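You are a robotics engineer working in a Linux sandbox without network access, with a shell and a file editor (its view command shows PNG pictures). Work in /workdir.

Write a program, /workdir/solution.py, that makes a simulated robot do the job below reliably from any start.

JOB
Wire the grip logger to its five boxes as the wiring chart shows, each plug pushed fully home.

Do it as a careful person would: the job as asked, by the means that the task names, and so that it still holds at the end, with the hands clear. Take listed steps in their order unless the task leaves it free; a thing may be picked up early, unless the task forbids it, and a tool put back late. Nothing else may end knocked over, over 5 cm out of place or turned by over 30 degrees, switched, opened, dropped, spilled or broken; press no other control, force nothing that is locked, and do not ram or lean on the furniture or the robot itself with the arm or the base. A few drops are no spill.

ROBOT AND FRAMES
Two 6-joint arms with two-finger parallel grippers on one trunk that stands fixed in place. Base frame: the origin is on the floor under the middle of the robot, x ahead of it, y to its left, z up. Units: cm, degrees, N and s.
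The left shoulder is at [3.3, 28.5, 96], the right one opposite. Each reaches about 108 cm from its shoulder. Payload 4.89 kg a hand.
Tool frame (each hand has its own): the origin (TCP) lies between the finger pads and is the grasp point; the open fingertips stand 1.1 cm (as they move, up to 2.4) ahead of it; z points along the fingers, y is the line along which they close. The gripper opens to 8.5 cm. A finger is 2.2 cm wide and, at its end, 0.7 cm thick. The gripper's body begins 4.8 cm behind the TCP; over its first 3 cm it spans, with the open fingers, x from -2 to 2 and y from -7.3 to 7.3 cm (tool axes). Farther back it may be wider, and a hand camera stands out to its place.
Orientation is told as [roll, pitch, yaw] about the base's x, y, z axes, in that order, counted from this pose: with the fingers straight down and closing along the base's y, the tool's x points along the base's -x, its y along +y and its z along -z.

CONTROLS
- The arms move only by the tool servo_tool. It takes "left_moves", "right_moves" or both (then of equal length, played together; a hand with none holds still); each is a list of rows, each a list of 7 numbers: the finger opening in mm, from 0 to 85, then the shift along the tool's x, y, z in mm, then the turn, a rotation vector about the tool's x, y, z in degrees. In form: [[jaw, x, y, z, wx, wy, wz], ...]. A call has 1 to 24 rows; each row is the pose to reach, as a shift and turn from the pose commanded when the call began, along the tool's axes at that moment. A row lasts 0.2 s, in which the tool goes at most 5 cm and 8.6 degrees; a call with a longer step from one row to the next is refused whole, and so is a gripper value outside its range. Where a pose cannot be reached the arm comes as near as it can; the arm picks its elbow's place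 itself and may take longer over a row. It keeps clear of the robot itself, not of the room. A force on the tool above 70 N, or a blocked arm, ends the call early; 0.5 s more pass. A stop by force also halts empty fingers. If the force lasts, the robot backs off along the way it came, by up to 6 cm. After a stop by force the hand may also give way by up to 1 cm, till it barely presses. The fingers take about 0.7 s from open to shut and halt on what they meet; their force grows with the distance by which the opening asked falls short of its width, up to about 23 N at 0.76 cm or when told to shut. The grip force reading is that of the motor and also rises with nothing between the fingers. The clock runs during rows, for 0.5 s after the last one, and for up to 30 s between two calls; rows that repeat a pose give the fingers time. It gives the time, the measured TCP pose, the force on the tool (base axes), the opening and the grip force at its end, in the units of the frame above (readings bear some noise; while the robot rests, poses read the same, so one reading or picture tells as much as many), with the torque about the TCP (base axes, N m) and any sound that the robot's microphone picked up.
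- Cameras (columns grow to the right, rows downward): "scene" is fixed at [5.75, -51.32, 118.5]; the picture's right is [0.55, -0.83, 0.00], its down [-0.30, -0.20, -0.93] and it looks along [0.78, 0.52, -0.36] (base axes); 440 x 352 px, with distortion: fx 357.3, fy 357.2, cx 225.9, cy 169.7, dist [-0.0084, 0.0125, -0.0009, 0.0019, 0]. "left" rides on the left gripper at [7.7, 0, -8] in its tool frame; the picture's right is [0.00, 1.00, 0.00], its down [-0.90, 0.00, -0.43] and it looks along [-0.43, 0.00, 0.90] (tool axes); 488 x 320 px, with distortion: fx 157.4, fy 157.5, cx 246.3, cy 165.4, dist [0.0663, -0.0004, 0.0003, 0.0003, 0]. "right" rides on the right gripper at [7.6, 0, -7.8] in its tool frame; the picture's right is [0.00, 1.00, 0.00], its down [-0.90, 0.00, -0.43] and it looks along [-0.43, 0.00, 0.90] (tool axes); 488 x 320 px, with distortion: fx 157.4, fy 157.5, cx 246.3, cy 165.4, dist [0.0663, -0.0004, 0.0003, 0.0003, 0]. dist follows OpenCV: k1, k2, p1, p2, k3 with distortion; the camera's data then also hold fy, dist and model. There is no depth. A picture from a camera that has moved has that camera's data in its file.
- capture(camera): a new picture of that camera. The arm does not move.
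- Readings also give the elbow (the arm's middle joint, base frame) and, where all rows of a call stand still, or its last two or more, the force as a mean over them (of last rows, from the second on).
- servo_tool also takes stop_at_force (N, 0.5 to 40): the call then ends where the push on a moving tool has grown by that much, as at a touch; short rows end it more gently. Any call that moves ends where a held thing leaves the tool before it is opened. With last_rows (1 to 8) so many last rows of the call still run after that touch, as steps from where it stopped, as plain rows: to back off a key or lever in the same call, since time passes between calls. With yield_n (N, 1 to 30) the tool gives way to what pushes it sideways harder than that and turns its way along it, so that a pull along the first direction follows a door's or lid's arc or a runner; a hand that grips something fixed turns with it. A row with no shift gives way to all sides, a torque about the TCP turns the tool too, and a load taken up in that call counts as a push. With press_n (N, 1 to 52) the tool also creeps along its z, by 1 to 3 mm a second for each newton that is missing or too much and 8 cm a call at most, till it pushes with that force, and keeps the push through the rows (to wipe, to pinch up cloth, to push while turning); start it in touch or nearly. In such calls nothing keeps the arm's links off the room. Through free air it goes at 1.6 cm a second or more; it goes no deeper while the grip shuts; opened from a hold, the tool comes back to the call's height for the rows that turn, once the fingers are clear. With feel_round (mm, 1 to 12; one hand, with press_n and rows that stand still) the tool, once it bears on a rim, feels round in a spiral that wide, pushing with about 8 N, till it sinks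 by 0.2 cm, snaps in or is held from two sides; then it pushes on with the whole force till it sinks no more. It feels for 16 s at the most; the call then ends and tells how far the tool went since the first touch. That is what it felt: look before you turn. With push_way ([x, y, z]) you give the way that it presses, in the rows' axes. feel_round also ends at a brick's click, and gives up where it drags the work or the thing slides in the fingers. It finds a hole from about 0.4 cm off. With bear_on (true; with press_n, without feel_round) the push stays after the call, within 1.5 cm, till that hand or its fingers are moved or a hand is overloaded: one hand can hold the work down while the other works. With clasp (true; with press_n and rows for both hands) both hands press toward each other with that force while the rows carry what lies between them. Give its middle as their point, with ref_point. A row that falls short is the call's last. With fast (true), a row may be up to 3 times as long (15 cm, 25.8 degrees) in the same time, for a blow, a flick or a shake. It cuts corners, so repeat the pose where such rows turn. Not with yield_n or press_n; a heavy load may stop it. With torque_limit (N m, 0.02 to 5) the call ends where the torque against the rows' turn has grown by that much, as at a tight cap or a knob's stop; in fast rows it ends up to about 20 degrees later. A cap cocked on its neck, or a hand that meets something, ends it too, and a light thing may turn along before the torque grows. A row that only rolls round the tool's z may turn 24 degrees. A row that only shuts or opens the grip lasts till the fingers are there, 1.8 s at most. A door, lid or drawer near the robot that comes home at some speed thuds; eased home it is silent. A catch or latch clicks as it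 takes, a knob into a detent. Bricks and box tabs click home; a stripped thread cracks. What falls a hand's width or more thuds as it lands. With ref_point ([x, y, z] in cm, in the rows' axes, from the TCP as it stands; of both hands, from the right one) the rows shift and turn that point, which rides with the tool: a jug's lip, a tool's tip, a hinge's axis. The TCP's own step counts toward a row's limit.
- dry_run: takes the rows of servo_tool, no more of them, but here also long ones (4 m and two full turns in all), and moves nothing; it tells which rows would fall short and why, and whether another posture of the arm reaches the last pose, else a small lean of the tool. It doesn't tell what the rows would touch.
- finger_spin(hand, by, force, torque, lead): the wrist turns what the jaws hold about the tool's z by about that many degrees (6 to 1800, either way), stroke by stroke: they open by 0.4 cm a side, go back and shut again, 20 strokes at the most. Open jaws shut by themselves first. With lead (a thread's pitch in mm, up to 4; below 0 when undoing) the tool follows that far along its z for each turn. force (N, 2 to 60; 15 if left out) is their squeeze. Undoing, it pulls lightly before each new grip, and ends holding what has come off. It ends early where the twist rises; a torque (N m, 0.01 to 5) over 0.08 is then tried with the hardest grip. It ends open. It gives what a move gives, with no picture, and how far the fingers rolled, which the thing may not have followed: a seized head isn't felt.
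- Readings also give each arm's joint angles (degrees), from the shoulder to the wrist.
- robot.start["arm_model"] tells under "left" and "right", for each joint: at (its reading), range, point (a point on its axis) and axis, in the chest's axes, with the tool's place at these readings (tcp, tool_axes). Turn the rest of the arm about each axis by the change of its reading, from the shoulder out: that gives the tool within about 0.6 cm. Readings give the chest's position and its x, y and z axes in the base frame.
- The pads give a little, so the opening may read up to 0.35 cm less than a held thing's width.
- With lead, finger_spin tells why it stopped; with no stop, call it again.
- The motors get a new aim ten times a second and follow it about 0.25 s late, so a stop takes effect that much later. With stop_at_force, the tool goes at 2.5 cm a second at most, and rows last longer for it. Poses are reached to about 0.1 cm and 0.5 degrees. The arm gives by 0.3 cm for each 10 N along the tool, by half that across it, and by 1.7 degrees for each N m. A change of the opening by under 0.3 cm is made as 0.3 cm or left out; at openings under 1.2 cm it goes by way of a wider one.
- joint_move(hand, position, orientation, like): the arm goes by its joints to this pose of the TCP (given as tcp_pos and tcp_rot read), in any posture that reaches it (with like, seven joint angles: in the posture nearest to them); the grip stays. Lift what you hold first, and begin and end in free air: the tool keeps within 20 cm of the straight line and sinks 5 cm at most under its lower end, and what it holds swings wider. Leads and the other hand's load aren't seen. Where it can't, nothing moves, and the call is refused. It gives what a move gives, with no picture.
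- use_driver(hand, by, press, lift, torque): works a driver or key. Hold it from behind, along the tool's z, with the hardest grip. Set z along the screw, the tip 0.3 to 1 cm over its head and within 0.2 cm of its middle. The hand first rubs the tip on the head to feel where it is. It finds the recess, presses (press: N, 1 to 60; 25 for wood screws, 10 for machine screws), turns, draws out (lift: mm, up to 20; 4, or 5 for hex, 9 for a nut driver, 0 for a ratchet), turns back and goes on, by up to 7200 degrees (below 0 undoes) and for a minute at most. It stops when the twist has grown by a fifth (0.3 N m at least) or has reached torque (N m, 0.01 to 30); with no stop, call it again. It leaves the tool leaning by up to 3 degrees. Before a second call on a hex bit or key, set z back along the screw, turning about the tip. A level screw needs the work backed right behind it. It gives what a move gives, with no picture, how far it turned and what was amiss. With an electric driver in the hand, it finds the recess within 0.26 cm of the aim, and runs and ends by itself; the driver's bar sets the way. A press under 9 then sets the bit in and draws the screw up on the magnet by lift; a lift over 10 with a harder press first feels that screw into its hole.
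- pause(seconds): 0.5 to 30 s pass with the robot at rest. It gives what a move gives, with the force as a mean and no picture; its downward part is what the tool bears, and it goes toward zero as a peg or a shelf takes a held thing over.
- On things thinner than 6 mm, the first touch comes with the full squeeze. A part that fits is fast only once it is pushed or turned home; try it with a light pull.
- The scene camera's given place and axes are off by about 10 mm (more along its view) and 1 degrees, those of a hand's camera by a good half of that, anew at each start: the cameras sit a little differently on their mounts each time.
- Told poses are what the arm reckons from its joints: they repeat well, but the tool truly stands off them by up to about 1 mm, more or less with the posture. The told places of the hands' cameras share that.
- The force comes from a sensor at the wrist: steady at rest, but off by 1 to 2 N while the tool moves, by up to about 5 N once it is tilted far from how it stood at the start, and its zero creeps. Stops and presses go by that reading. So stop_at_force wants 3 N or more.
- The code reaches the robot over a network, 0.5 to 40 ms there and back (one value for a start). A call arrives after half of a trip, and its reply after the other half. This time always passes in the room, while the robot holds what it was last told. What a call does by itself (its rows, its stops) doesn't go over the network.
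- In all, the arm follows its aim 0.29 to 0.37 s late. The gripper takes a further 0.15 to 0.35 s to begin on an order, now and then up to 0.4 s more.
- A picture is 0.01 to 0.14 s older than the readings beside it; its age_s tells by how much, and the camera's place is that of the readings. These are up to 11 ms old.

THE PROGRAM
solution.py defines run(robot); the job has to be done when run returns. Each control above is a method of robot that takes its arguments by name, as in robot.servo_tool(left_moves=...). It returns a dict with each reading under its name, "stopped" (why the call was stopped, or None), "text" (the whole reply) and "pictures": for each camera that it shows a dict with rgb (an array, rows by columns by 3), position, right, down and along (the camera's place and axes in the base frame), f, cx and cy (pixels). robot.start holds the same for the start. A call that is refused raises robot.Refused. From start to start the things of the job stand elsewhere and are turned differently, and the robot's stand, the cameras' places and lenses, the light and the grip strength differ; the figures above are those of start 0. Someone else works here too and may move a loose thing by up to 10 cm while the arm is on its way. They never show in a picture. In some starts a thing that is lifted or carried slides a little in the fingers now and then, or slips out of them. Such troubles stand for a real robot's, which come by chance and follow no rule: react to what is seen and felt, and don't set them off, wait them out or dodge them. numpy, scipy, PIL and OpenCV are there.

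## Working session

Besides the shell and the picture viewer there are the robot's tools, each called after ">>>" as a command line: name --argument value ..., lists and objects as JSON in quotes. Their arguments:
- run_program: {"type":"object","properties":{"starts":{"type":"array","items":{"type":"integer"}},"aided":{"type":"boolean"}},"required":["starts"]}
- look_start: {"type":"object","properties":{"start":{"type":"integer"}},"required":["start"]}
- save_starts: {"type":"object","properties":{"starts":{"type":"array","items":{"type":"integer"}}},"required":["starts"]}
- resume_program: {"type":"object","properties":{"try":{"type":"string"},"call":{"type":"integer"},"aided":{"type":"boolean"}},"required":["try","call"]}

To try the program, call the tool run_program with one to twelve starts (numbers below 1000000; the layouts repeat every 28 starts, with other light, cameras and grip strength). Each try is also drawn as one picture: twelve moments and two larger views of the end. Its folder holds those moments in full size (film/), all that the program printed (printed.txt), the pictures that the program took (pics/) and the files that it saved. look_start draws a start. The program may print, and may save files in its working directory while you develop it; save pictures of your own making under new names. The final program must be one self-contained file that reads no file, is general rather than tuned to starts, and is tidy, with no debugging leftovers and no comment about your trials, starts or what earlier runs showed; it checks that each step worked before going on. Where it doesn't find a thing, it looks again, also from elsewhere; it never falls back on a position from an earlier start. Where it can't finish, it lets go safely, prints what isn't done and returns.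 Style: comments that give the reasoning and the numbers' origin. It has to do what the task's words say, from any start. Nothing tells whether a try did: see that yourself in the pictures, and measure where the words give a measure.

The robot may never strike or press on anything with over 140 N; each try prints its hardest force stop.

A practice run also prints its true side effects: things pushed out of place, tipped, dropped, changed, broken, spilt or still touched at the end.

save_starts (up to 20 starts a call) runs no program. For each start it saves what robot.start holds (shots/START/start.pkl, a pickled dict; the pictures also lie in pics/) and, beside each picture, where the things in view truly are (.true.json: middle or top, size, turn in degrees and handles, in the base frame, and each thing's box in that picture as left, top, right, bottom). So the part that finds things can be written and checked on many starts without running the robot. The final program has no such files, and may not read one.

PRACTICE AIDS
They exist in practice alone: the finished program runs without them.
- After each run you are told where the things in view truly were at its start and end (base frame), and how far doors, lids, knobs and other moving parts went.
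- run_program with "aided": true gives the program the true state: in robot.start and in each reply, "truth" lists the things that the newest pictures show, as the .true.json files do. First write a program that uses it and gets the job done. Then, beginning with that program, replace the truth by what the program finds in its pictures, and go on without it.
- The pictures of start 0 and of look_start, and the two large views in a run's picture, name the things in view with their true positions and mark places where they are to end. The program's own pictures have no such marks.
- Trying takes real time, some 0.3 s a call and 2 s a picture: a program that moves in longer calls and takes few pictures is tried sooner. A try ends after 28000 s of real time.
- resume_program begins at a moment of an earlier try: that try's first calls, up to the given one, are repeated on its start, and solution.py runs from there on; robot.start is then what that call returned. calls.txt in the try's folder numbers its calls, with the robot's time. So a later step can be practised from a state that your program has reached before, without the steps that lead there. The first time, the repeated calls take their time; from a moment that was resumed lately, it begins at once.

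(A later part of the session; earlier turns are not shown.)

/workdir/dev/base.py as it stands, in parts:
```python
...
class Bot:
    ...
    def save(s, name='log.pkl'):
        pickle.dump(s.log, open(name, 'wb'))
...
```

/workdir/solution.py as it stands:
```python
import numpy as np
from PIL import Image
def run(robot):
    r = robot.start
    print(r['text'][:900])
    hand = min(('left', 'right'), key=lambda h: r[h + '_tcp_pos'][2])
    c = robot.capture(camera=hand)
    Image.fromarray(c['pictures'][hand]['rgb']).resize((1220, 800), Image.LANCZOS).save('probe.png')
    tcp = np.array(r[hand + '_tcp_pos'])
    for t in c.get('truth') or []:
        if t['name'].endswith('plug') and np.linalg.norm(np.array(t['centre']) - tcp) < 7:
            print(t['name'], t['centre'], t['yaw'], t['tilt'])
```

>>> resume_program --try "024_start230" --call 237 --aided true

```text
start 230: the program ran to its end; ended at 431 s after 1 calls; force stops 1, the hardest at 70 N; side effects: lg white lead a is still touched; lg green lead is still touched; picture: runs/027_start230/film.png
truly, at the start (base frame, cm): black lead middle [77.3, 7.5, 74.4]; black plug middle [68.2, 4.3, 74.6], turned 68.0 degrees; black plug middle [70.5, 15.6, 74.6], turned 78.0 degrees; red lead middle [82.3, 38.5, 74.3]; red plug middle [75.4, 29.8, 74.7], turned 111.0 degrees; red plug middle [71.3, 40.4, 74.7], turned 111.0 degrees; yellow lead middle [76.3, 5.3, 74.3]; yellow plug middle [66.7, -0.4, 74.7], turned 88.0 degrees; yellow plug middle [67.1, 11.0, 74.7], turned 91.0 degrees; white lead middle [83.0, -38.7, 74.4]; white plug middle [80.3, -43.9, 74.5], turned 81.0 degrees; white plug middle [82.0, -32.7, 74.5], turned 81.0 degrees; green lead middle [81.8, -20.8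, 74.3]; green plug middle [79.7, -28.3, 74.6], turned 101.0 degrees; green plug middle [77.5, -17.1, 74.6], turned 101.0 degrees
truly, at the end (base frame, cm): black lead middle [73.7, -7.4, 74.4]; black plug middle [67.1, -2.6, 74.6], turned 16.0 degrees; black plug middle [73.6, 2.5, 74.6], turned 31.0 degrees; red lead middle [82.3, 38.5, 74.3]; red plug middle [75.4, 29.8, 74.7], turned 111.0 degrees; red plug middle [71.3, 40.4, 74.7], turned 111.0 degrees; yellow lead middle [75.5, -11.1, 75.4]; yellow plug middle [85.9, -20.5, 77.6], turned -90.0 degrees; yellow plug middle [85.9, -2.0, 77.6], turned -90.0 degrees; white lead middle [79.1, -16.6, 75.7]; white plug middle [78.3, -31.8, 74.5], turned 146.0 degrees; white plug middle [85.0, -6.4, 77.6], turned -90.0 degrees; green lead middle [77.0, -25.5, 75.3]; green plug middle [85.2, -40.5, 77.6], turned -90.0 degrees; green plug middle [85.2, -10.8, 77.6], turned -90.0 degrees; wiring chart middle [111.1, -5.9, 87.3], turned -78.0 degrees
clock: 430.6
left_tcp_pos: [51.84, 45.07, 99.85]
left_tcp_rot: [-0.4, -0.1, 0.0]
left_contact_force: [-0.4, 0.7, 0.8]
left_mean force: [-0.17, 0.72, -0.37]
left_wrist_torque: [-0.09, -0.03, 0.01]
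left_width: 2.52
left_finger_force: 0.1
left_joint angles: [-20.9, -3.3, 0.0, 114.8, 111.4, 89.7, -20.9]
left_elbow: [4.02, 40.5, 138.4]
right_tcp_pos: [75.95, -30.54, 77.3]
right_tcp_rot: [0.8, -5.6, -144.7]
right_contact_force: [-0.9, 0.4, -0.4]
right_mean force: [-6.77, 1.3, 29.96]
right_wrist_torque: [0.0, -0.09, 0.02]
right_width: 0.0
right_finger_force: 11.3
right_joint angles: [-0.3, 45.8, 0.0, 81.3, 122.9, 93.9, 144.5]
right_elbow: [36.41, -41.39, 125.71]
right joints allow a turn about the tool's z of: [30.0, -320.0]
chest position: [-0.06, 0.04, 95.98]
chest axes: [[1.0, 0.0, 0.0004], [0.0, 1.0, -0.0004], [-0.0004, 0.0004, 1.0]]
stops so far: 1, the hardest at 70 N
stopped in row 1 (ri
white plug [78.3, -31.8, 74.5] 146.0 90
```

```bash
cd /workdir; cp dev/final_b.py solution.py; cat runs/026_start229/printed.txt | tail -5; ls runs/026_start229 runs/027_start230
```

```text
chest axes: [[1.0, 0.0, 0.0001], [0.0, 1.0, 0.0], [-0.0001, 0.0, 1.0]]
stops so far: 1, the hardest at 70 N
stopped in row 2 (right hand
white plug [77.8, -41.9, 74.5] 133.0 90
green plug [85.2, -40.4, 77.5] -92.0 93
runs/026_start229:
calls.txt
film
film.png
pics
printed.txt
probe.png
solution.py

runs/027_start230:
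calls.txt
film
film.png
pics
printed.txt
probe.png
solution.py
```

View /workdir/runs/026_start229/probe.png

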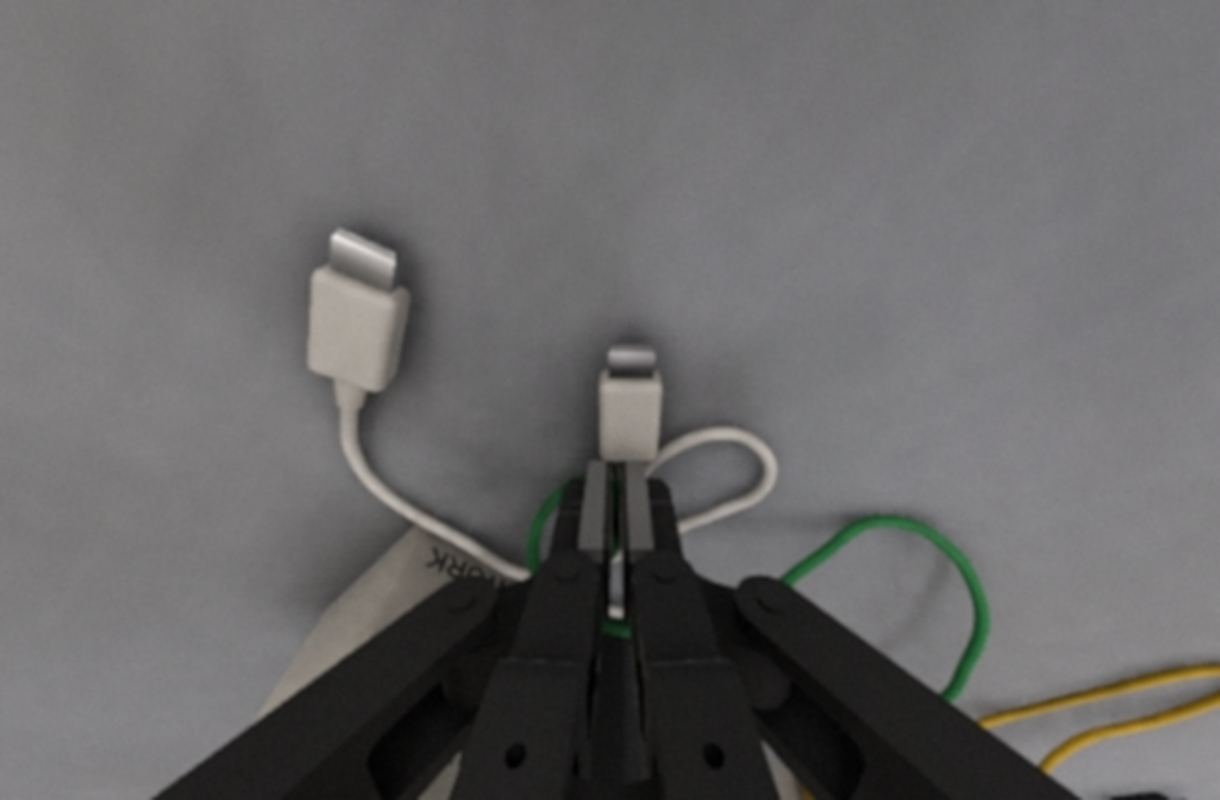

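View /workdir/runs/027_start230/probe.png

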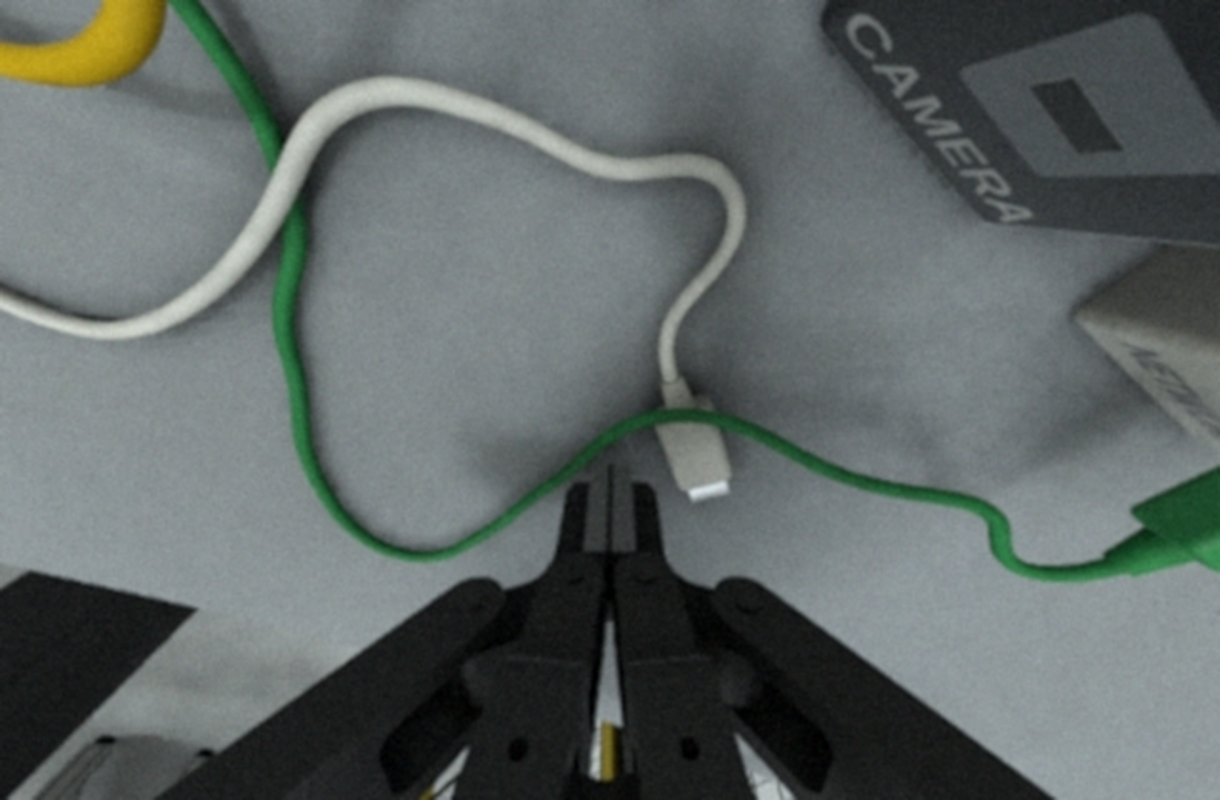

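```bash
cd /workdir; grep -H "STOP" runs/*/dev.txt | grep -v -E "it sank|left t|grown|touch|grew" | sed -E 's/ +/ /g' | cut -c1-230 | tail -40; echo; grep -h "STOP" runs/*/dev.txt | sed -E 's/^ *[0-9]+ c[0-9]+ +//; s/[0-9.]+/#/g' | cut -c1-110 | sort | uniq -c | sort -rn | head -20
```

```text
runs/020_start63/dev.txt: 537 c296 STOP stopped in row 10 (left hand): the force on the tool changed by as much as was asked; the commanded pose now lies on the row's line, as far along as the tool got
runs/020_start65/dev.txt: 946 c550 STOP stopped in row 11 (left hand): the force on the tool changed by as much as was asked; the commanded pose now lies on the row's line, as far along as the tool got
runs/020_start65/dev.txt: 1173 c711 STOP stopped in row 10 (left hand): the force on the tool changed by as much as was asked; the commanded pose now lies on the row's line, as far along as the tool got
runs/020_start65/dev.txt: 1399 c871 STOP stopped in row 10 (left hand): the force on the tool changed by as much as was asked; the commanded pose now lies on the row's line, as far along as the tool got
runs/020_start66/dev.txt: 72 c37 STOP stopped in row 10 (right hand): the force on the tool changed by as much as was asked; the commanded pose now lies on the row's line, as far along as the tool got
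runs/020_start80/dev.txt: 940 c553 STOP stopped in row 10 (right hand): the force on the tool changed by as much as was asked; the commanded pose now lies on the row's line, as far along as the tool got
runs/020_start80/dev.txt: 1174 c720 STOP stopped in row 11 (right hand): the force on the tool changed by as much as was asked; the commanded pose now lies on the row's line, as far along as the tool got
runs/021_start67/dev.txt: 851 c532 STOP stopped in row 6 (left hand): the force on the tool changed by as much as was asked; the commanded pose now lies on the row's line, as far along as the tool got
runs/021_start67/dev.txt: 876 c548 STOP stopped in row 8 (left hand): the force on the tool changed by as much as was asked; the commanded pose now lies on the row's line, as far along as the tool got
runs/021_start87/dev.txt: 562 c335 STOP stopped in row 9 (left hand): the force on the tool changed by as much as was asked; the commanded pose now lies on the row's line, as far along as the tool got
runs/021_start87/dev.txt: 586 c348 STOP stopped in row 8 (left hand): the force on the tool changed by as much as was asked; the commanded pose now lies on the row's line, as far along as the tool got
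runs/021_start87/dev.txt: 625 c369 STOP stopped in row 9 (left hand): the force on the tool changed by as much as was asked; the commanded pose now lies on the row's line, as far along as the tool got
runs/021_start87/dev.txt: 651 c382 STOP stopped in row 9 (left hand): the force on the tool changed by as much as was asked; the commanded pose now lies on the row's line, as far along as the tool got
runs/021_start87/dev.txt: 674 c395 STOP stopped in row 9 (left hand): the force on the tool changed by as much as was asked; the commanded pose now lies on the row's line, as far along as the tool got
runs/021_start87/dev.txt: 753 c430 STOP stopped in row 10 (left hand): the force on the tool changed by as much as was asked; the commanded pose now lies on the row's line, as far along as the tool got
runs/021_start93/dev.txt: 109 c61 STOP stopped in row 10 (right hand): the force on the tool changed by as much as was asked; the commanded pose now lies on the row's line, as far along as the tool got
runs/021_start93/dev.txt: 147 c80 STOP stopped in row 10 (right hand): the force on the tool changed by as much as was asked; the commanded pose now lies on the row's line, as far along as the tool got
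runs/021_start93/dev.txt: 182 c99 STOP stopped in row 10 (right hand): the force on the tool changed by as much as was asked; the commanded pose now lies on the row's line, as far along as the tool got
runs/021_start93/dev.txt: 298 c157 STOP stopped in row 10 (right hand): the force on the tool changed by as much as was asked; the commanded pose now lies on the row's line, as far along as the tool got
runs/021_start93/dev.txt: 336 c176 STOP stopped in row 10 (right hand): the force on the tool changed by as much as was asked; the commanded pose now lies on the row's line, as far along as the tool got
runs/021_start93/dev.txt: 1384 c724 STOP stopped in row 10 (left hand): the force on the tool changed by as much as was asked; the commanded pose now lies on the row's line, as far along as the tool got
runs/021_start93/dev.txt: 1798 c966 STOP stopped in row 11 (right hand): the force on the tool changed by as much as was asked; the commanded pose now lies on the row's line, as far along as the tool got
runs/021_start93/dev.txt: 1881 c1008 STOP stopped in row 11 (right hand): the force on the tool changed by as much as was asked; the commanded pose now lies on the row's line, as far along as the tool got
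runs/021_start93/dev.txt: 1970 c1051 STOP stopped in row 10 (right hand): the force on the tool changed by as much as was asked; the commanded pose now lies on the row's line, as far along as the tool got
runs/021_start93/dev.txt: 2014 c1070 STOP stopped in row 11 (right hand): the force on the tool changed by as much as was asked; the commanded pose now lies on the row's line, as far along as the tool got
runs/021_start93/dev.txt: 2111 c1112 STOP stopped in row 10 (right hand): the force on the tool changed by as much as was asked; the commanded pose now lies on the row's line, as far along as the tool got
runs/021_start93/dev.txt: 2265 c1177 STOP stopped in row 10 (right hand): the force on the tool changed by as much as was asked; the commanded pose now lies on the row's line, as far along as the tool got
runs/021_start93/dev.txt: 3547 c1807 STOP stopped in row 10 (right hand): the force on the tool changed by as much as was asked; the commanded pose now lies on the row's line, as far along as the tool got
runs/021_start93/dev.txt: 3592 c1826 STOP stopped in row 10 (left hand): the force on the tool changed by as much as was asked; the commanded pose now lies on the row's line, as far along as the tool got
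runs/021_start93/dev.txt: 3988 c1998 STOP stopped in row 9 (right hand): the force on the tool changed by as much as was asked; the commanded pose now lies on the row's line, as far along as the tool got
runs/021_start93/dev.txt: 4388 c2205 STOP stopped in row 10 (left hand): the force on the tool changed by as much as was asked; the commanded pose now lies on the row's line, as far along as the tool got
runs/021_start93/dev.txt: 4647 c2317 STOP stopped in row 5 (right hand): the force on the tool changed by as much as was asked; the commanded pose now lies on the row's line, as far along as the tool got
runs/021_start93/dev.txt: 4652 c2320 STOP stopped in row 1 (right hand): the force on the tool changed by as much as was asked; the commanded pose now lies on the row's line, as far along as the tool got
runs/021_start93/dev.txt: 4730 c2356 STOP stopped in row 9 (right hand): the force on the tool changed by as much as was asked; the commanded pose now lies on the row's line, as far along as the tool got
runs/022_start85/dev.txt: 93 c39 STOP stopped in row 11 (right hand): the force on the tool changed by as much as was asked; the commanded pose now lies on the row's line, as far along as the tool got
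runs/022_start96/dev.txt: 74 c37 STOP stopped in row 10 (right hand): the force on the tool changed by as much as was asked; the commanded pose now lies on the row's line, as far along as the tool got
runs/022_start96/dev.txt: 220 c122 STOP stopped in row 10 (right hand): the force on the tool changed by as much as was asked; the commanded pose now lies on the row's line, as far along as the tool got
runs/022_start99/dev.txt: 72 c37 STOP stopped in row 11 (right hand): the force on the tool changed by as much as was asked; the commanded pose now lies on the row's line, as far along as the tool got
runs/022_start99/dev.txt: 625 c340 STOP stopped in row 10 (right hand): the force on the tool changed by as much as was asked; the commanded pose now lies on the row's line, as far along as the tool got
runs/022_start99/dev.txt: 650 c354 STOP stopped in row 7 (right hand): the force on the tool changed by as much as was asked; the commanded pose now lies on the row's line, as far along as the tool got

     65 STOP stopped in row # (left hand): the force on the tool changed by as much as was asked; the commanded pose n
     55 STOP stopped in row # (right hand): the force on the tool changed by as much as was asked; the commanded pose 
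     23 STOP stopped in row # (right hand): it sank and bears again, or is held from two sides; the commanded pose is 
     15 STOP stopped in row # (left hand): the held thing left the tool; the commanded pose is now the measured one
     13 STOP stopped in row # (right hand): the held thing left the tool; the commanded pose is now the measured one
     12 STOP stopped in row # (left hand): it sank and bears again, or is held from two sides; the commanded pose is n
      5 STOP stopped in row # (left hand): the force on the tool passed its limit at # N (the readings are from after 
```

```bash
cd /workdir; python3 - <<'E'
import glob
# For each final try: robot time, number of calls
for r in sorted(glob.glob('runs/02[345]_start*')):
    L=open(r+'/calls.txt').read().split('\n')[:-1]
    print(r, len(L), L[-1].split()[1], open(r+'/printed.txt').read().strip())
E
```

```text
runs/023_start216 499 915.4 All ten plugs are home.
runs/023_start217 496 925.1 All ten plugs are home.
runs/023_start218 477 857.9 All ten plugs are home.
runs/023_start219 591 1117.9 All ten plugs are home.
runs/023_start220 690 1284.3 All ten plugs are home.
runs/023_start221 509 934.8 All ten plugs are home.
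runs/023_start222 523 954.0 All ten plugs are home.
runs/023_start223 509 914.4 All ten plugs are home.
runs/023_start224 630 1116.9 All ten plugs are home.
runs/023_start225 564 1075.8 All ten plugs are home.
runs/023_start226 512 927.2 All ten plugs are home.
runs/023_start227 613 1160.8 All ten plugs are home.
runs/024_start228 492 852.6 All ten plugs are home.
runs/024_start229 543 934.4 All ten plugs are home.
runs/024_start230 526 915.8 All ten plugs are home.
runs/024_start231 502 900.6 All ten plugs are home.
runs/024_start232 486 876.3 All ten plugs are home.
runs/024_start233 665 1241.8 All ten plugs are home.
runs/024_start234 491 858.8 All ten plugs are home.
runs/024_start235 480 834.5 All ten plugs are home.
runs/025_start236 493 852.1 All ten plugs are home.
runs/025_start237 472 832.3 All ten plugs are home.
runs/025_start238 799 1460.3 All ten plugs are home.
runs/025_start239 720 1284.3 All ten plugs are home.
runs/025_start240 532 970.3 All ten plugs are home.
runs/025_start241 499 888.3 All ten plugs are home.
runs/025_start242 509 878.5 All ten plugs are home.
runs/025_start243 568 1012.2 All ten plugs are home.
```

```bash
cd /workdir; grep -H "passed its limit" runs/*/dev.txt | sed -E 's/ +/ /g' | cut -c1-130; echo; grep -B6 -A1 "passed its limit" runs/01[5-9]*/dev.txt runs/02*/dev.txt | cut -c1-220 | tail -60
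```

```text
runs/009_start0/dev.txt: 786 c481 STOP stopped in row 4 (left hand): the force on the tool passed its limit at 70 N (the readings 
runs/011_start5/dev.txt: 635 c349 STOP stopped in row 6 (left hand): the force on the tool passed its limit at 70 N (the readings 
runs/011_start5/dev.txt: 657 c360 STOP stopped in row 4 (left hand): the force on the tool passed its limit at 70 N (the readings 
runs/012_start19/dev.txt: 839 c463 STOP stopped in row 18 (left hand): the force on the tool passed its limit at 70 N (the reading
runs/017_start31/dev.txt: 322 c175 STOP stopped in row 2 (left hand): the force on the tool passed its limit at 336 N (the reading

runs/017_start31/dev.txt-  302 c165   stock v45 y(79,5,137)0.80
runs/017_start31/dev.txt-  302 c165 TASK yellow [79.11  4.79 74.75] 137 CH B
runs/017_start31/dev.txt-  312 c171   stock v47 y(79,5,133)0.86
runs/017_start31/dev.txt-  312 c171   measure v46 n3 m0.75/0.86 p0 l0.00 | true p0 d [-0.07  0.09 -0.05] y0
runs/017_start31/dev.txt-  312 c171 pick L yaw132 t0 a-0.4 D | -0.4:6^ 0.5:1^ 1.5:2 -1.8:33^ -3.0:42+3 2.9:3
runs/017_start31/dev.txt-  322 c174     down [79.26  4.27 77.01] F [0.1 0.2 3.7] w 2.65  
runs/017_start31/dev.txt:  322 c175     STOP stopped in row 2 (left hand): the force on the tool passed its limit at 336 N (the readings are from after the stop); the commanded pose is now the measured one
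runs/017_start31/dev.txt-  324 c176     shut [81.68  3.53 84.87] F [0.7 0.5 4.1] w 1.52 stopped in row 2 (left hand): the force on the too  v49
```

```bash
cd /workdir; for r in 024_start231 024_start232 024_start235 025_start238 023_start227; do echo $r; ls runs/$r/film | tr '\n' ' '; ls runs/$r/pics | grep png | tail -3 | tr '\n' ' '; echo; done; python3 -c "
from PIL import Image; print(Image.open('runs/024_start231/film/11_901s.png').size)"
```

```text
024_start231
00_0s.png 01_45s.png 02_90s.png 03_121s.png 04_165s.png 05_210s.png 06_292s.png 07_363s.png 08_454s.png 09_572s.png 10_791s.png 11_901s.png 418_left.png 420_left.png 422_left.png 
024_start232
00_0s.png 01_47s.png 02_87s.png 03_115s.png 04_147s.png 05_213s.png 06_272s.png 07_377s.png 08_467s.png 09_587s.png 10_808s.png 11_876s.png 402_left.png 404_left.png 406_left.png 
024_start235
00_0s.png 01_45s.png 02_84s.png 03_116s.png 04_147s.png 05_190s.png 06_272s.png 07_342s.png 08_425s.png 09_538s.png 10_745s.png 11_834s.png 395_left.png 397_left.png 399_left.png 
025_start238
00_0s.png 01_63s.png 02_116s.png 03_165s.png 04_238s.png 05_332s.png 06_523s.png 07_731s.png 08_906s.png 09_1071s.png 10_1316s.png 11_1460s.png 711_right.png 713_right.png 829_right.png 
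023_start227
00_0s.png 01_66s.png 02_96s.png 03_146s.png 04_212s.png 05_267s.png 06_369s.png 07_468s.png 08_654s.png 09_898s.png 10_998s.png 11_1161s.png 516_left.png 518_left.png 520_left.png 
(640, 400)
```

```bash
cd /workdir; python3 - <<'E'
from PIL import Image
ims=[]
for r,ns in (('024_start229',(190,192,194)),('024_start230',(228,230,232))):
    for n in ns:
        im=Image.open(f'runs/{r}/pics/{n}_right.png').convert('RGB')
        ims.append(im.crop((94,10,394,250)).resize((600,480),Image.LANCZOS))
M=Image.new('RGB',(1800,960))
for i,im in enumerate(ims): M.paste(im,(600*(i%3),480*(i//3)))
M.save('dev/m.png')
E
cat src/30_plugs.py
```

```text
# ------------------------------------------------------------------ finding the plugs

PLAN_STEP = 0.1           # cm per cell, about a pixel as seen from 16 cm above
PLAN_Z = BENCH_Z + 0.5    # between the middle of a lying cord and that of a lying plug
TEMPLATE = 36             # cells to each side of a plug's middle, which take in its tail
EDGE = 0.03               # by which a body's round edges make its outline smaller
BOX_CORNERS = np.array([[x, y, z] for z in (0.5, -0.5) for x in (-0.5, 0.5) for y in (-0.5, 0.5)])


@dataclass(eq=False)
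class Plug:
    lead: str
    centre: np.ndarray    # of the body
    yaw: float            # the way that the pin points
    on_side: bool = False
    pitch: float = 0.0    # how far the pin points upwards
    match: float = 1.0

    @property
    def shape(self):
        return PLUGS[self.lead].rolled() if self.on_side else PLUGS[self.lead]

    @property
    def axes(self):
        return frame(self.yaw, self.pitch)

    def overlaps(self, other):
        """Whether the other one's middle is so near that two bodies couldn't lie there."""
        along, across, _ = (other.centre - self.centre) @ self.axes
        return abs(along) < self.shape.length and abs(across) < 1.2

    def parts(self):
        axes = self.axes
        return [self.centre + part @ axes.T for part in plug_parts(self.shape)]


def lying_plug(lead, xy, yaw, on_side=False, pitch=0.0, lift=0.0):
    """A plug whose lowest stiff part touches the bench, or lies so far above it."""
    plug = Plug(lead, np.array([xy[0], xy[1], 0.0]), wrap(yaw), on_side, pitch)
    body, relief, _, pin = plug.parts()
    plug.centre[2] = BENCH_Z + lift - min(body[:, 2].min() - EDGE, relief[:, 2].min(), pin[:, 2].min())
    return plug


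def seated_plug(socket, row, gap=0.0):
    """The plug as it sits in its socket, with a gap between its body and the plate."""
    return Plug(socket.lead, socket.place - (socket.shape.length / 2 + gap) * row.inward, row.yaw)


@functools.cache
def plug_parts(shape):
    """Corners of the body (its top first), the relief, the cord's beginning and the pin."""
    def ring(x, radius):
        return [(x, radius * math.cos(a), radius * math.sin(a)) for a in np.arange(8) * math.pi / 4]

    rear, front = -shape.length / 2, shape.length / 2
    body = BOX_CORNERS * (np.array([shape.length, shape.width, shape.height]) - 2 * EDGE)
    relief = ring(rear, 0.43) + ring(rear - RELIEF, 0.29)
    cord = ring(rear - RELIEF, CORD_RADIUS) + ring(rear - RELIEF - 0.8, CORD_RADIUS)
    if shape.round:
        pin = ring(front, shape.pin_width / 2) + ring(front + shape.pin, shape.pin_width / 2)
    else:
        pin = BOX_CORNERS * (shape.pin, shape.pin_width, shape.pin_height) + (front + shape.pin / 2, 0, 0)
    return [np.array(part) for part in (body, relief, cord, pin)]


def outside_by(corners, points):
    """How far 2-D points lie outside the convex hull of the corners (negative: inside)."""
    hull = corners[cv2.convexHull(corners.astype(np.float32), returnPoints=False).ravel()]
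    sides = np.roll(hull, -1, axis=0) - hull
    normals = sides[:, ::-1] * (1, -1) / np.maximum(np.linalg.norm(sides, axis=1), 1e-9)[:, None]
    return (points @ normals.T - (hull * normals).sum(1)).max(-1)


def disc(diameter):
    return cv2.getStructuringElement(cv2.MORPH_ELLIPSE, (round(diameter / PLAN_STEP) | 1,) * 2)


def rectangle(alongs, acrosses):
    """Level points 1 mm apart."""
    return np.array([(x, y, 0.0) for x in np.arange(*alongs, PLAN_STEP) for y in np.arange(*acrosses, PLAN_STEP)])


def lead_colours(tint):
    """How much of each lead's colour (0 to 1) there is in colours given relative to the bench's.

    Each ramp's middle lies half way between the grey bench and the lead, so that an edge is
    found in the same place in a sharp picture and in a soft one.
    """
    red, green, blue = np.moveaxis(tint, -1, 0)
    light = tint.mean(-1)
    scale = np.maximum(light, 0.5)
    plain = 1.0 - ramp((tint.max(-1) - tint.min(-1)) / scale, 0.25, 0.45)
    black = ramp(light, 0.82, 0.33) * plain
    # The lamps' sheen makes a black plug's top as light as a shadow, but its edges stay dark.
    sheen = np.minimum(cv2.morphologyEx(black, cv2.MORPH_CLOSE, disc(1.3)), ramp(light, 0.84, 0.72) * plain)
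    return {
        "red": ramp((red - 1.8 * green + 0.8 * blue) / scale, 0.15, 0.9) * (red > green),
        "yellow": ramp((green - blue) / scale, 0.15, 0.65) * ramp((red - green) / scale, -0.15, 0.0),
        "green": ramp((green - red) / scale, 0.1, 0.46) * ramp((green - blue) / scale, 0.0, 0.15),
        "black": np.maximum(black, 0.7 * sheen),
        "white": ramp(light, 1.06, 1.3) * plain,
    }


def leads_across(socket, row, views):
    """The leads whose cords hang across a socket's plate, where a plug would pinch them."""
    z, y = np.abs(np.mgrid[-10:11, -10:11] * PLAN_STEP)
    plate = (y > socket.shape.pin_width / 2 + 0.25) | (z > socket.shape.pin_height / 2 + 0.25)
    left = row.axes[:, 1]
    grid = plane_grid(socket.place + left + UP, -left, -UP, 21, 21, PLAN_STEP)
    shares = []
    for view in views:
        colours, shown = view.sample(grid)
        sight = socket.place - view.eye
        if shown.all() and sight @ row.inward > 0.55 * np.linalg.norm(sight):
            tint = colours / np.maximum(np.median(colours[plate], axis=0), 1.0)
            shares.append({lead: colour[plate].mean() for lead, colour in lead_colours(tint).items()})
    # A cord right across covers a third of the plate, one along its rim a fifteenth.
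    return [lead for lead in PLUGS if shares and np.median([share[lead] for share in shares]) > 0.035]


class Plan:
    """A view redrawn on the bench top, with the colour of each lead marked in it."""

    def __init__(self, view, row):
        self.view = view
        self.corner = np.array([row.middle[0] - BENCH_DEPTH, view.eye[1] - 34.0, PLAN_Z])
        self.grid = plane_grid(self.corner, heading(0.0), heading(90.0), 350, 680, PLAN_STEP)
        colours, shown = view.sample(self.grid)
        on_bench = view.eye + (self.grid - view.eye) * (BENCH_Z - view.eye[2]) / (PLAN_Z - view.eye[2])
        shown &= (row.depth(on_bench) > -BENCH_DEPTH + 0.3) & (np.abs(on_bench[..., 1] - row.middle[1]) < BENCH_HALF)
        housings = [((low + high) / 2 + BOX_CORNERS * (high - low)) @ row.axes.T for low, high in row.housings]
        shown &= ~self.covered_by(housings, 0.3)
        # Flatter than about 25 degrees a plug is a few pixels long and hides what lies behind it.
        self.shown = shown & (self.slant(self.grid[..., :2]) < 2.1)
        self.brink = row.depth(on_bench) < -BENCH_DEPTH + 1.3
        self.tint = (colours / self.bench_colours(colours)).astype(np.float32)
        self.colours = {lead: c * self.shown for lead, c in lead_colours(self.tint).items()}
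        self.unseated = self.shown & ~self.covered_by(
            [part for socket in row.sockets if socket.filled for part in seated_plug(socket, row).parts()], 0.3)

    def bench_colours(self, colours):
        """The bare bench's colour at each place, so that soft shadows and the cast drop out."""
        usual = np.median(colours[self.shown], axis=0) if self.shown.any() else np.ones(3)
        usual = np.maximum(usual, 1.0)

        def spread(bare, spot, fallback):
            bare = cv2.erode((bare & self.shown).astype(np.float32), disc(spot))
            both = np.dstack([colours * bare[..., None], bare])
            small = cv2.GaussianBlur(cv2.resize(both, None, fx=0.2, fy=0.2, interpolation=cv2.INTER_AREA), (0, 0), 2.6)
            both = cv2.resize(small, bare.shape[::-1])
            return np.maximum((both[..., :3] + 0.003 * fallback) / (both[..., 3:] + 0.003), 1.0)

        # First from even grey areas that are wider than any plug, then from all that looks like those.
        tint = cv2.GaussianBlur(colours / usual, (0, 0), 1.5)
        light = tint.mean(-1)
        even = cv2.morphologyEx(light, cv2.MORPH_GRADIENT, disc(0.5)) < 0.1 * light
        local = spread(even & (light > 0.55) & (np.ptp(tint, axis=-1) < 0.15), 1.5, usual)
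        tint = colours / local
        return spread((np.abs(tint.mean(-1) - 0.95) < 0.17) & (np.ptp(tint, axis=-1) < 0.15), 0.3, local)

    def cast(self, points):
        """Where points appear in the plan (x, y), as seen from the camera."""
        eye = self.view.eye
        return eye[:2] + (points[..., :2] - eye[:2]) * (PLAN_Z - eye[2]) / np.minimum(points[..., 2:] - eye[2], -1.0)

    def cells(self, xy):
        return (xy - self.corner[:2]) / PLAN_STEP

    def values_at(self, values, xy):
        column, line = np.moveaxis(self.cells(xy), -1, 0)
        return ndimage.map_coordinates(values, [line, column], order=0, cval=np.nan)

    def covered_by(self, solids, margin):
        """The cells that convex solids, given by their corners, hide from the camera."""
        mask = np.zeros(self.grid.shape[:2], np.uint8)
        for part in solids:
            cells = np.round(self.cells(self.cast(part))).astype(np.int32)
            cv2.fillConvexPoly(mask, cv2.convexHull(cells), 1)
        return cv2.dilate(mask, disc(2 * margin)) > 0

    def window(self, xy, reach):
        column, line = np.round(self.cells(xy)).astype(int)
        n = int(reach / PLAN_STEP)
        return (slice(max(line - n, 0), max(line + n + 1, 0)),
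                slice(max(column - n, 0), max(column + n + 1, 0)))

    def slant(self, xy):
        return np.linalg.norm(xy - self.view.eye[:2], axis=-1) / (self.view.eye[2] - PLAN_Z)

    def shows(self, xy):
        """Whether a plug at this place would be in plain sight."""
        shown = self.unseated[self.window(xy, 1.5)]
        return shown.size > 600 and shown.mean() > 0.9 and self.slant(xy) < 1.0

    def surely(self, lead):
        """Where a lead is beyond doubt. Only the cores of black cords are darker than any shadow."""
        return ramp(self.colours[lead], *((0.72, 0.85) if lead == "black" else (0.4, 0.7)))

    def clutter(self, points, plug):
        """How much of any lead, the plug apart, there is at points of the bench; NaN where unseen."""
        body, relief, cord, pin = plug.parts()
        whole, chrome = self.covered_by([body, relief, cord, pin], 0.2), self.covered_by([pin], 0.2)
        # Chrome shows white and black, and the shadow right at a plug's foot is black too.
        mistaken = {"white": chrome, "black": chrome | (whole & ~self.covered_by([body], 0.0)), plug.lead: whole}
        clutter = np.max([self.surely(lead) * ~mistaken.get(lead, np.False_) for lead in PLUGS], axis=0)
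        # Where the top lacks its colour, a cord lies over it. Sheen alone does that to a black one.
        top = cv2.erode(self.covered_by([body[:4]], 0.0).astype(np.uint8), disc(0.6)) > 0
        if plug.lead != "black" and top.any():
            own = np.median(self.tint[top], axis=0)
            odd = ramp(np.linalg.norm(self.tint - own, axis=-1) / np.linalg.norm(own), 0.22, 0.4)
            clutter = np.maximum(clutter, odd * top)
        clutter[~self.shown] = np.nan
        return self.values_at(clutter, points[..., :2])

    def area_of(self, lead, points):
        """How many square centimetres of a lead show at points that are 1 mm apart."""
        return np.nansum(self.values_at(self.surely(lead) * self.unseated, self.cast(points))) * PLAN_STEP ** 2

    def is_looped(self, plug):
        """Whether the plug's own cord runs across its nose. A cord that crosses a strip covers 0.23 of it."""
        half, side = plug.shape.length / 2, plug.shape.width / 2
        strip = rectangle((half - 0.8, half + plug.shape.pin + 0.3), (side + 0.2, side + 0.7))
        self.last = [self.area_of(plug.lead, plug.centre + strip * (1, way, 1) @ plug.axes.T) for way in (1, -1)]  #D
        return all(self.area_of(plug.lead, plug.centre + strip * (1, way, 1) @ plug.axes.T) > 0.1 for way in (1, -1))

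    def evidence(self, lead, shown):
        """A lead's colour, with 0.5 wherever another lead or something else is in the way."""
        colour = self.colours[lead]
        others = np.max([c for other, c in self.colours.items() if other not in (lead, "black")], axis=0)
        hidden = np.maximum(cv2.dilate(others, disc(0.3)), ~shown)
        evidence = np.maximum(colour * shown, 0.5 * hidden)
        if lead == "black":
            # Shadows are black too, but have no chrome pin that shines out of them.
            grey = self.tint.min(-1)
            shine = ramp(cv2.morphologyEx(grey, cv2.MORPH_TOPHAT, disc(0.9)), 0.1, 0.45) * ramp(grey, 0.75, 0.95)
            evidence = evidence - 1.5 * shine * shown
        return evidence.astype(np.float32)

    def template(self, plug):
        """Weights round a plug's place that sum its evidence to about 1 where it truly is.

        They ask for a filled body in a bare rim, the tail behind it and none of its colour in front.
        """
        middle = self.corner[:2] + np.round(self.cells(self.cast(plug.centre))) * PLAN_STEP
        offsets = np.moveaxis(np.mgrid[-TEMPLATE:TEMPLATE + 1, -TEMPLATE:TEMPLATE + 1][::-1], 0, -1)
        points = middle + PLAN_STEP * offsets
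        corners = [self.cast(part) for part in plug.parts()]
        body, relief, cord, pin = (outside_by(part, points) for part in corners)
        # The sides of a white plug are as grey as the bench, and its pin may be as white as its top.
        white = plug.lead == "white"
        lit = outside_by(corners[0][:4], points) if white else body
        tail = np.minimum(relief, cord)

        def inside(distance, by=0.0):
            return ramp(distance + by, 0.08, -0.08)

        def outside(distance, by):
            return ramp(distance - by, -0.08, 0.08)

        ahead = (points - self.cast(plug.centre)) @ heading(plug.yaw)[:2] - plug.shape.length / 2
        regions = (
            (1.0, inside(lit)), (0.3, inside(lit) * outside(lit, -0.3)), (0.35, inside(tail) * outside(body, 0.1)),
            (-0.55, outside(body, 0.05) * inside(body, -0.45) * outside(tail, 0.1) * outside(pin, 0.05)),
            (-0.2 * (not white), inside(pin) * outside(body, 0.1)),
            (-0.2 * white, outside(pin, 0.1) * inside(pin, -0.5) * (ahead > plug.shape.pin)))
        return sum(weight * region / max(region.sum(), 1.0) for weight, region in regions).astype(np.float32)

    def scores(self, plug, evidence, reach):
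        """How well the plug fits the evidence when it is shifted by up to so many cells."""
        middle = np.round(self.cells(self.cast(plug.centre)))
        patch = cv2.getRectSubPix(evidence, (2 * (TEMPLATE + reach) + 1,) * 2, tuple(map(float, middle)))
        return cv2.matchTemplate(patch, self.template(plug), cv2.TM_CCORR) - 0.55

    def find_plugs(self, lead):
        """The loose plugs of this colour that lie in sight, best match first."""
        evidence = self.evidence(lead, self.unseated)
        fitter = Fitter({self: evidence})
        # A bar of 2.4 by 1.1 cm fits into any body, but not into cords, which are 0.5 cm thick.
        y, x = np.mgrid[-7:8, -7:8] * 2 * PLAN_STEP
        scores = []
        for c, s, _ in map(heading, range(0, 180, 15)):
            bar = ramp(np.abs(c * x + s * y), 1.3, 1.1) * ramp(np.abs(c * y - s * x), 0.65, 0.45)
            scores.append(cv2.filter2D(evidence[::2, ::2], -1, bar / bar.sum(), borderType=cv2.BORDER_CONSTANT))
        thick, plugs = cv2.GaussianBlur(np.max(scores, axis=0), (0, 0), 1.0), []
        for _ in range(6):
            line, column = np.unravel_index(thick.argmax(), thick.shape)
            if thick[line, column] < 0.55:
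                break
            cv2.circle(thick, (int(column), int(line)), 10, 0.0, -1)
            guess = lying_plug(lead, self.grid[2 * line, 2 * column], 0.0)
            guess = fitter.best(turned(guess, *range(0, 360, 18)), 15)
            plugs.append(fitter.best(turned(fitter.either_way(guess), -4, -2, 0, 2, 4), 3))
        found = []
        for plug in sorted(plugs, key=lambda p: -p.match):
            if plug.match > 0.45 and not any(better.overlaps(plug) for better in found):
                found.append(plug)
        return found

    def cord_pieces(self, lead):
        """Places and yaws where the lead's cord runs straight, with room for a finger on each side."""
        own, anything = self.surely(lead), np.max([self.surely(other) for other in PLUGS], axis=0)
        y, x = np.mgrid[-20:21, -20:21] * PLAN_STEP
        yaws, scores = range(0, 180, 15), []
        for c, s, _ in map(heading, yaws):
            pads, across = np.abs(c * x + s * y) < 1.2, np.abs(c * y - s * x)
            core, sides = 1.0 * pads * (across < 0.15), 1.0 * pads * (across > 0.6) * (across < 1.6)
            scores.append(cv2.filter2D(own, -1, core / core.sum())
                          - 4.0 * cv2.filter2D(anything, -1, sides / sides.sum()))
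        best, pieces = np.max(scores, axis=0) * self.unseated, []
        while best.max() > 0.55:
            line, column = np.unravel_index(best.argmax(), best.shape)
            cv2.circle(best, (int(column), int(line)), 15, 0.0, -1)
            pieces.append((self.grid[line, column], yaws[np.argmax([score[line, column] for score in scores])]))
        return pieces

    def overhang(self, lead):
        """The place where the lead's cord runs over the bench's near edge, or None."""
        # A cord marks 15 to 45 cells in the last centimetre before the edge.
        amounts = cv2.boxFilter(self.surely(lead) * self.brink, -1, (15, 15), normalize=False)
        return self.grid[np.unravel_index(amounts.argmax(), amounts.shape)] if amounts.max() > 10.0 else None

    def gap(self, socket, row):
        """How far the plug in a socket stands out from where it is home; NaN if none shows there."""
        plug = Fitter({self: self.evidence(socket.lead, self.shown)}).slide(seated_plug(socket, row, 1.0), 18)
        # The housing's edge hides the body's front, which moves the best fit back by 0.15 cm.
        short, aside, _ = (seated_plug(socket, row, 0.15).centre - plug.centre) @ row.axes
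        self.last = plug.match, short, aside  #D
        return short if plug.match > 0.2 and abs(aside) < 0.4 and short > -0.45 else np.nan


def turned(plug, *angles):
    return [replace(plug, yaw=wrap(plug.yaw + angle)) for angle in angles]


class Fitter:
    """Fits a plug's outline to the evidence of its lead in one plan or in several."""

    def __init__(self, evidence):
        self.evidence = evidence      # for each plan

    def slide(self, plug, reach):
        """The plug, shifted by up to so many cells to where it fits best."""
        score = np.mean([plan.scores(plug, seen, reach) for plan, seen in self.evidence.items()], axis=0)
        weight = np.maximum(score - score.max() + 0.02, 0.0)
        shift = (np.array(ndimage.center_of_mass(weight))[::-1] - reach) * PLAN_STEP
        eye_z = np.mean([plan.view.eye[2] for plan in self.evidence])
        shift *= (eye_z - plug.centre[2]) / (eye_z - PLAN_Z)
        return replace(plug, centre=plug.centre + (*shift, 0.0), match=float(score.max()))

    def best(self, plugs, reach):
        """The one that fits best; few plugs lie on their side, so that needs a clear lead."""
        return max((self.slide(plug, reach) for plug in plugs), key=lambda p: p.match - 0.05 * p.on_side)

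    def either_way(self, guess):
        """The best plug along the guess's line: either way round and, where that shows, flat or on its side."""
        ways = [lying_plug(guess.lead, guess.centre, guess.yaw + angle, on_side)
                for angle in (-7, 0, 7, 173, 180, 187) for on_side in {False, guess.lead == "white"}]
        return self.best(ways, 9)

    def measure(self, guess):
        """The plug as it truly lies. Cords may hold up its tail or its nose, which shows only from the sides."""
        def fit(plug, pitches, lifts, angles, reach):
            options = {self.best([lying_plug(plug.lead, plug.centre, plug.yaw + angle, plug.on_side, pitch, lift)
                                  for angle in angles], reach): lift for pitch in pitches for lift in lifts}
            # Most plugs lie flat, so anything else has to fit clearly better.
            return max(options.items(), key=lambda o: o[0].match - 0.002 * abs(o[0].pitch) - 0.06 * o[1])

        plug, lift = fit(self.either_way(guess), range(-20, 13, 4), (0.0, 0.4), (-4, 0, 4), 5)
        plug, lift = fit(plug, [plug.pitch], np.arange(0.0, 1.0, 0.15), (-2, 0, 2), 3)
        plug, lift = fit(plug, plug.pitch + np.arange(-4, 5, 2), {max(lift - 0.15, 0.0), lift, lift + 0.15}, (-1, 1), 3)
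        self.last = lift  #D
        return plugTraceback (most recent call last):
  File "<stdin>", line 5, in <module>
    fp = builtins.open(filename, "rb")
FileNotFoundError: [Errno 2] No such file or directory: 'runs/024_start229/pics/190_right.png'
```

View /workdir/dev/m.png

```text
The path /workdir/dev/m.png does not exist. Please provide a valid path.
```

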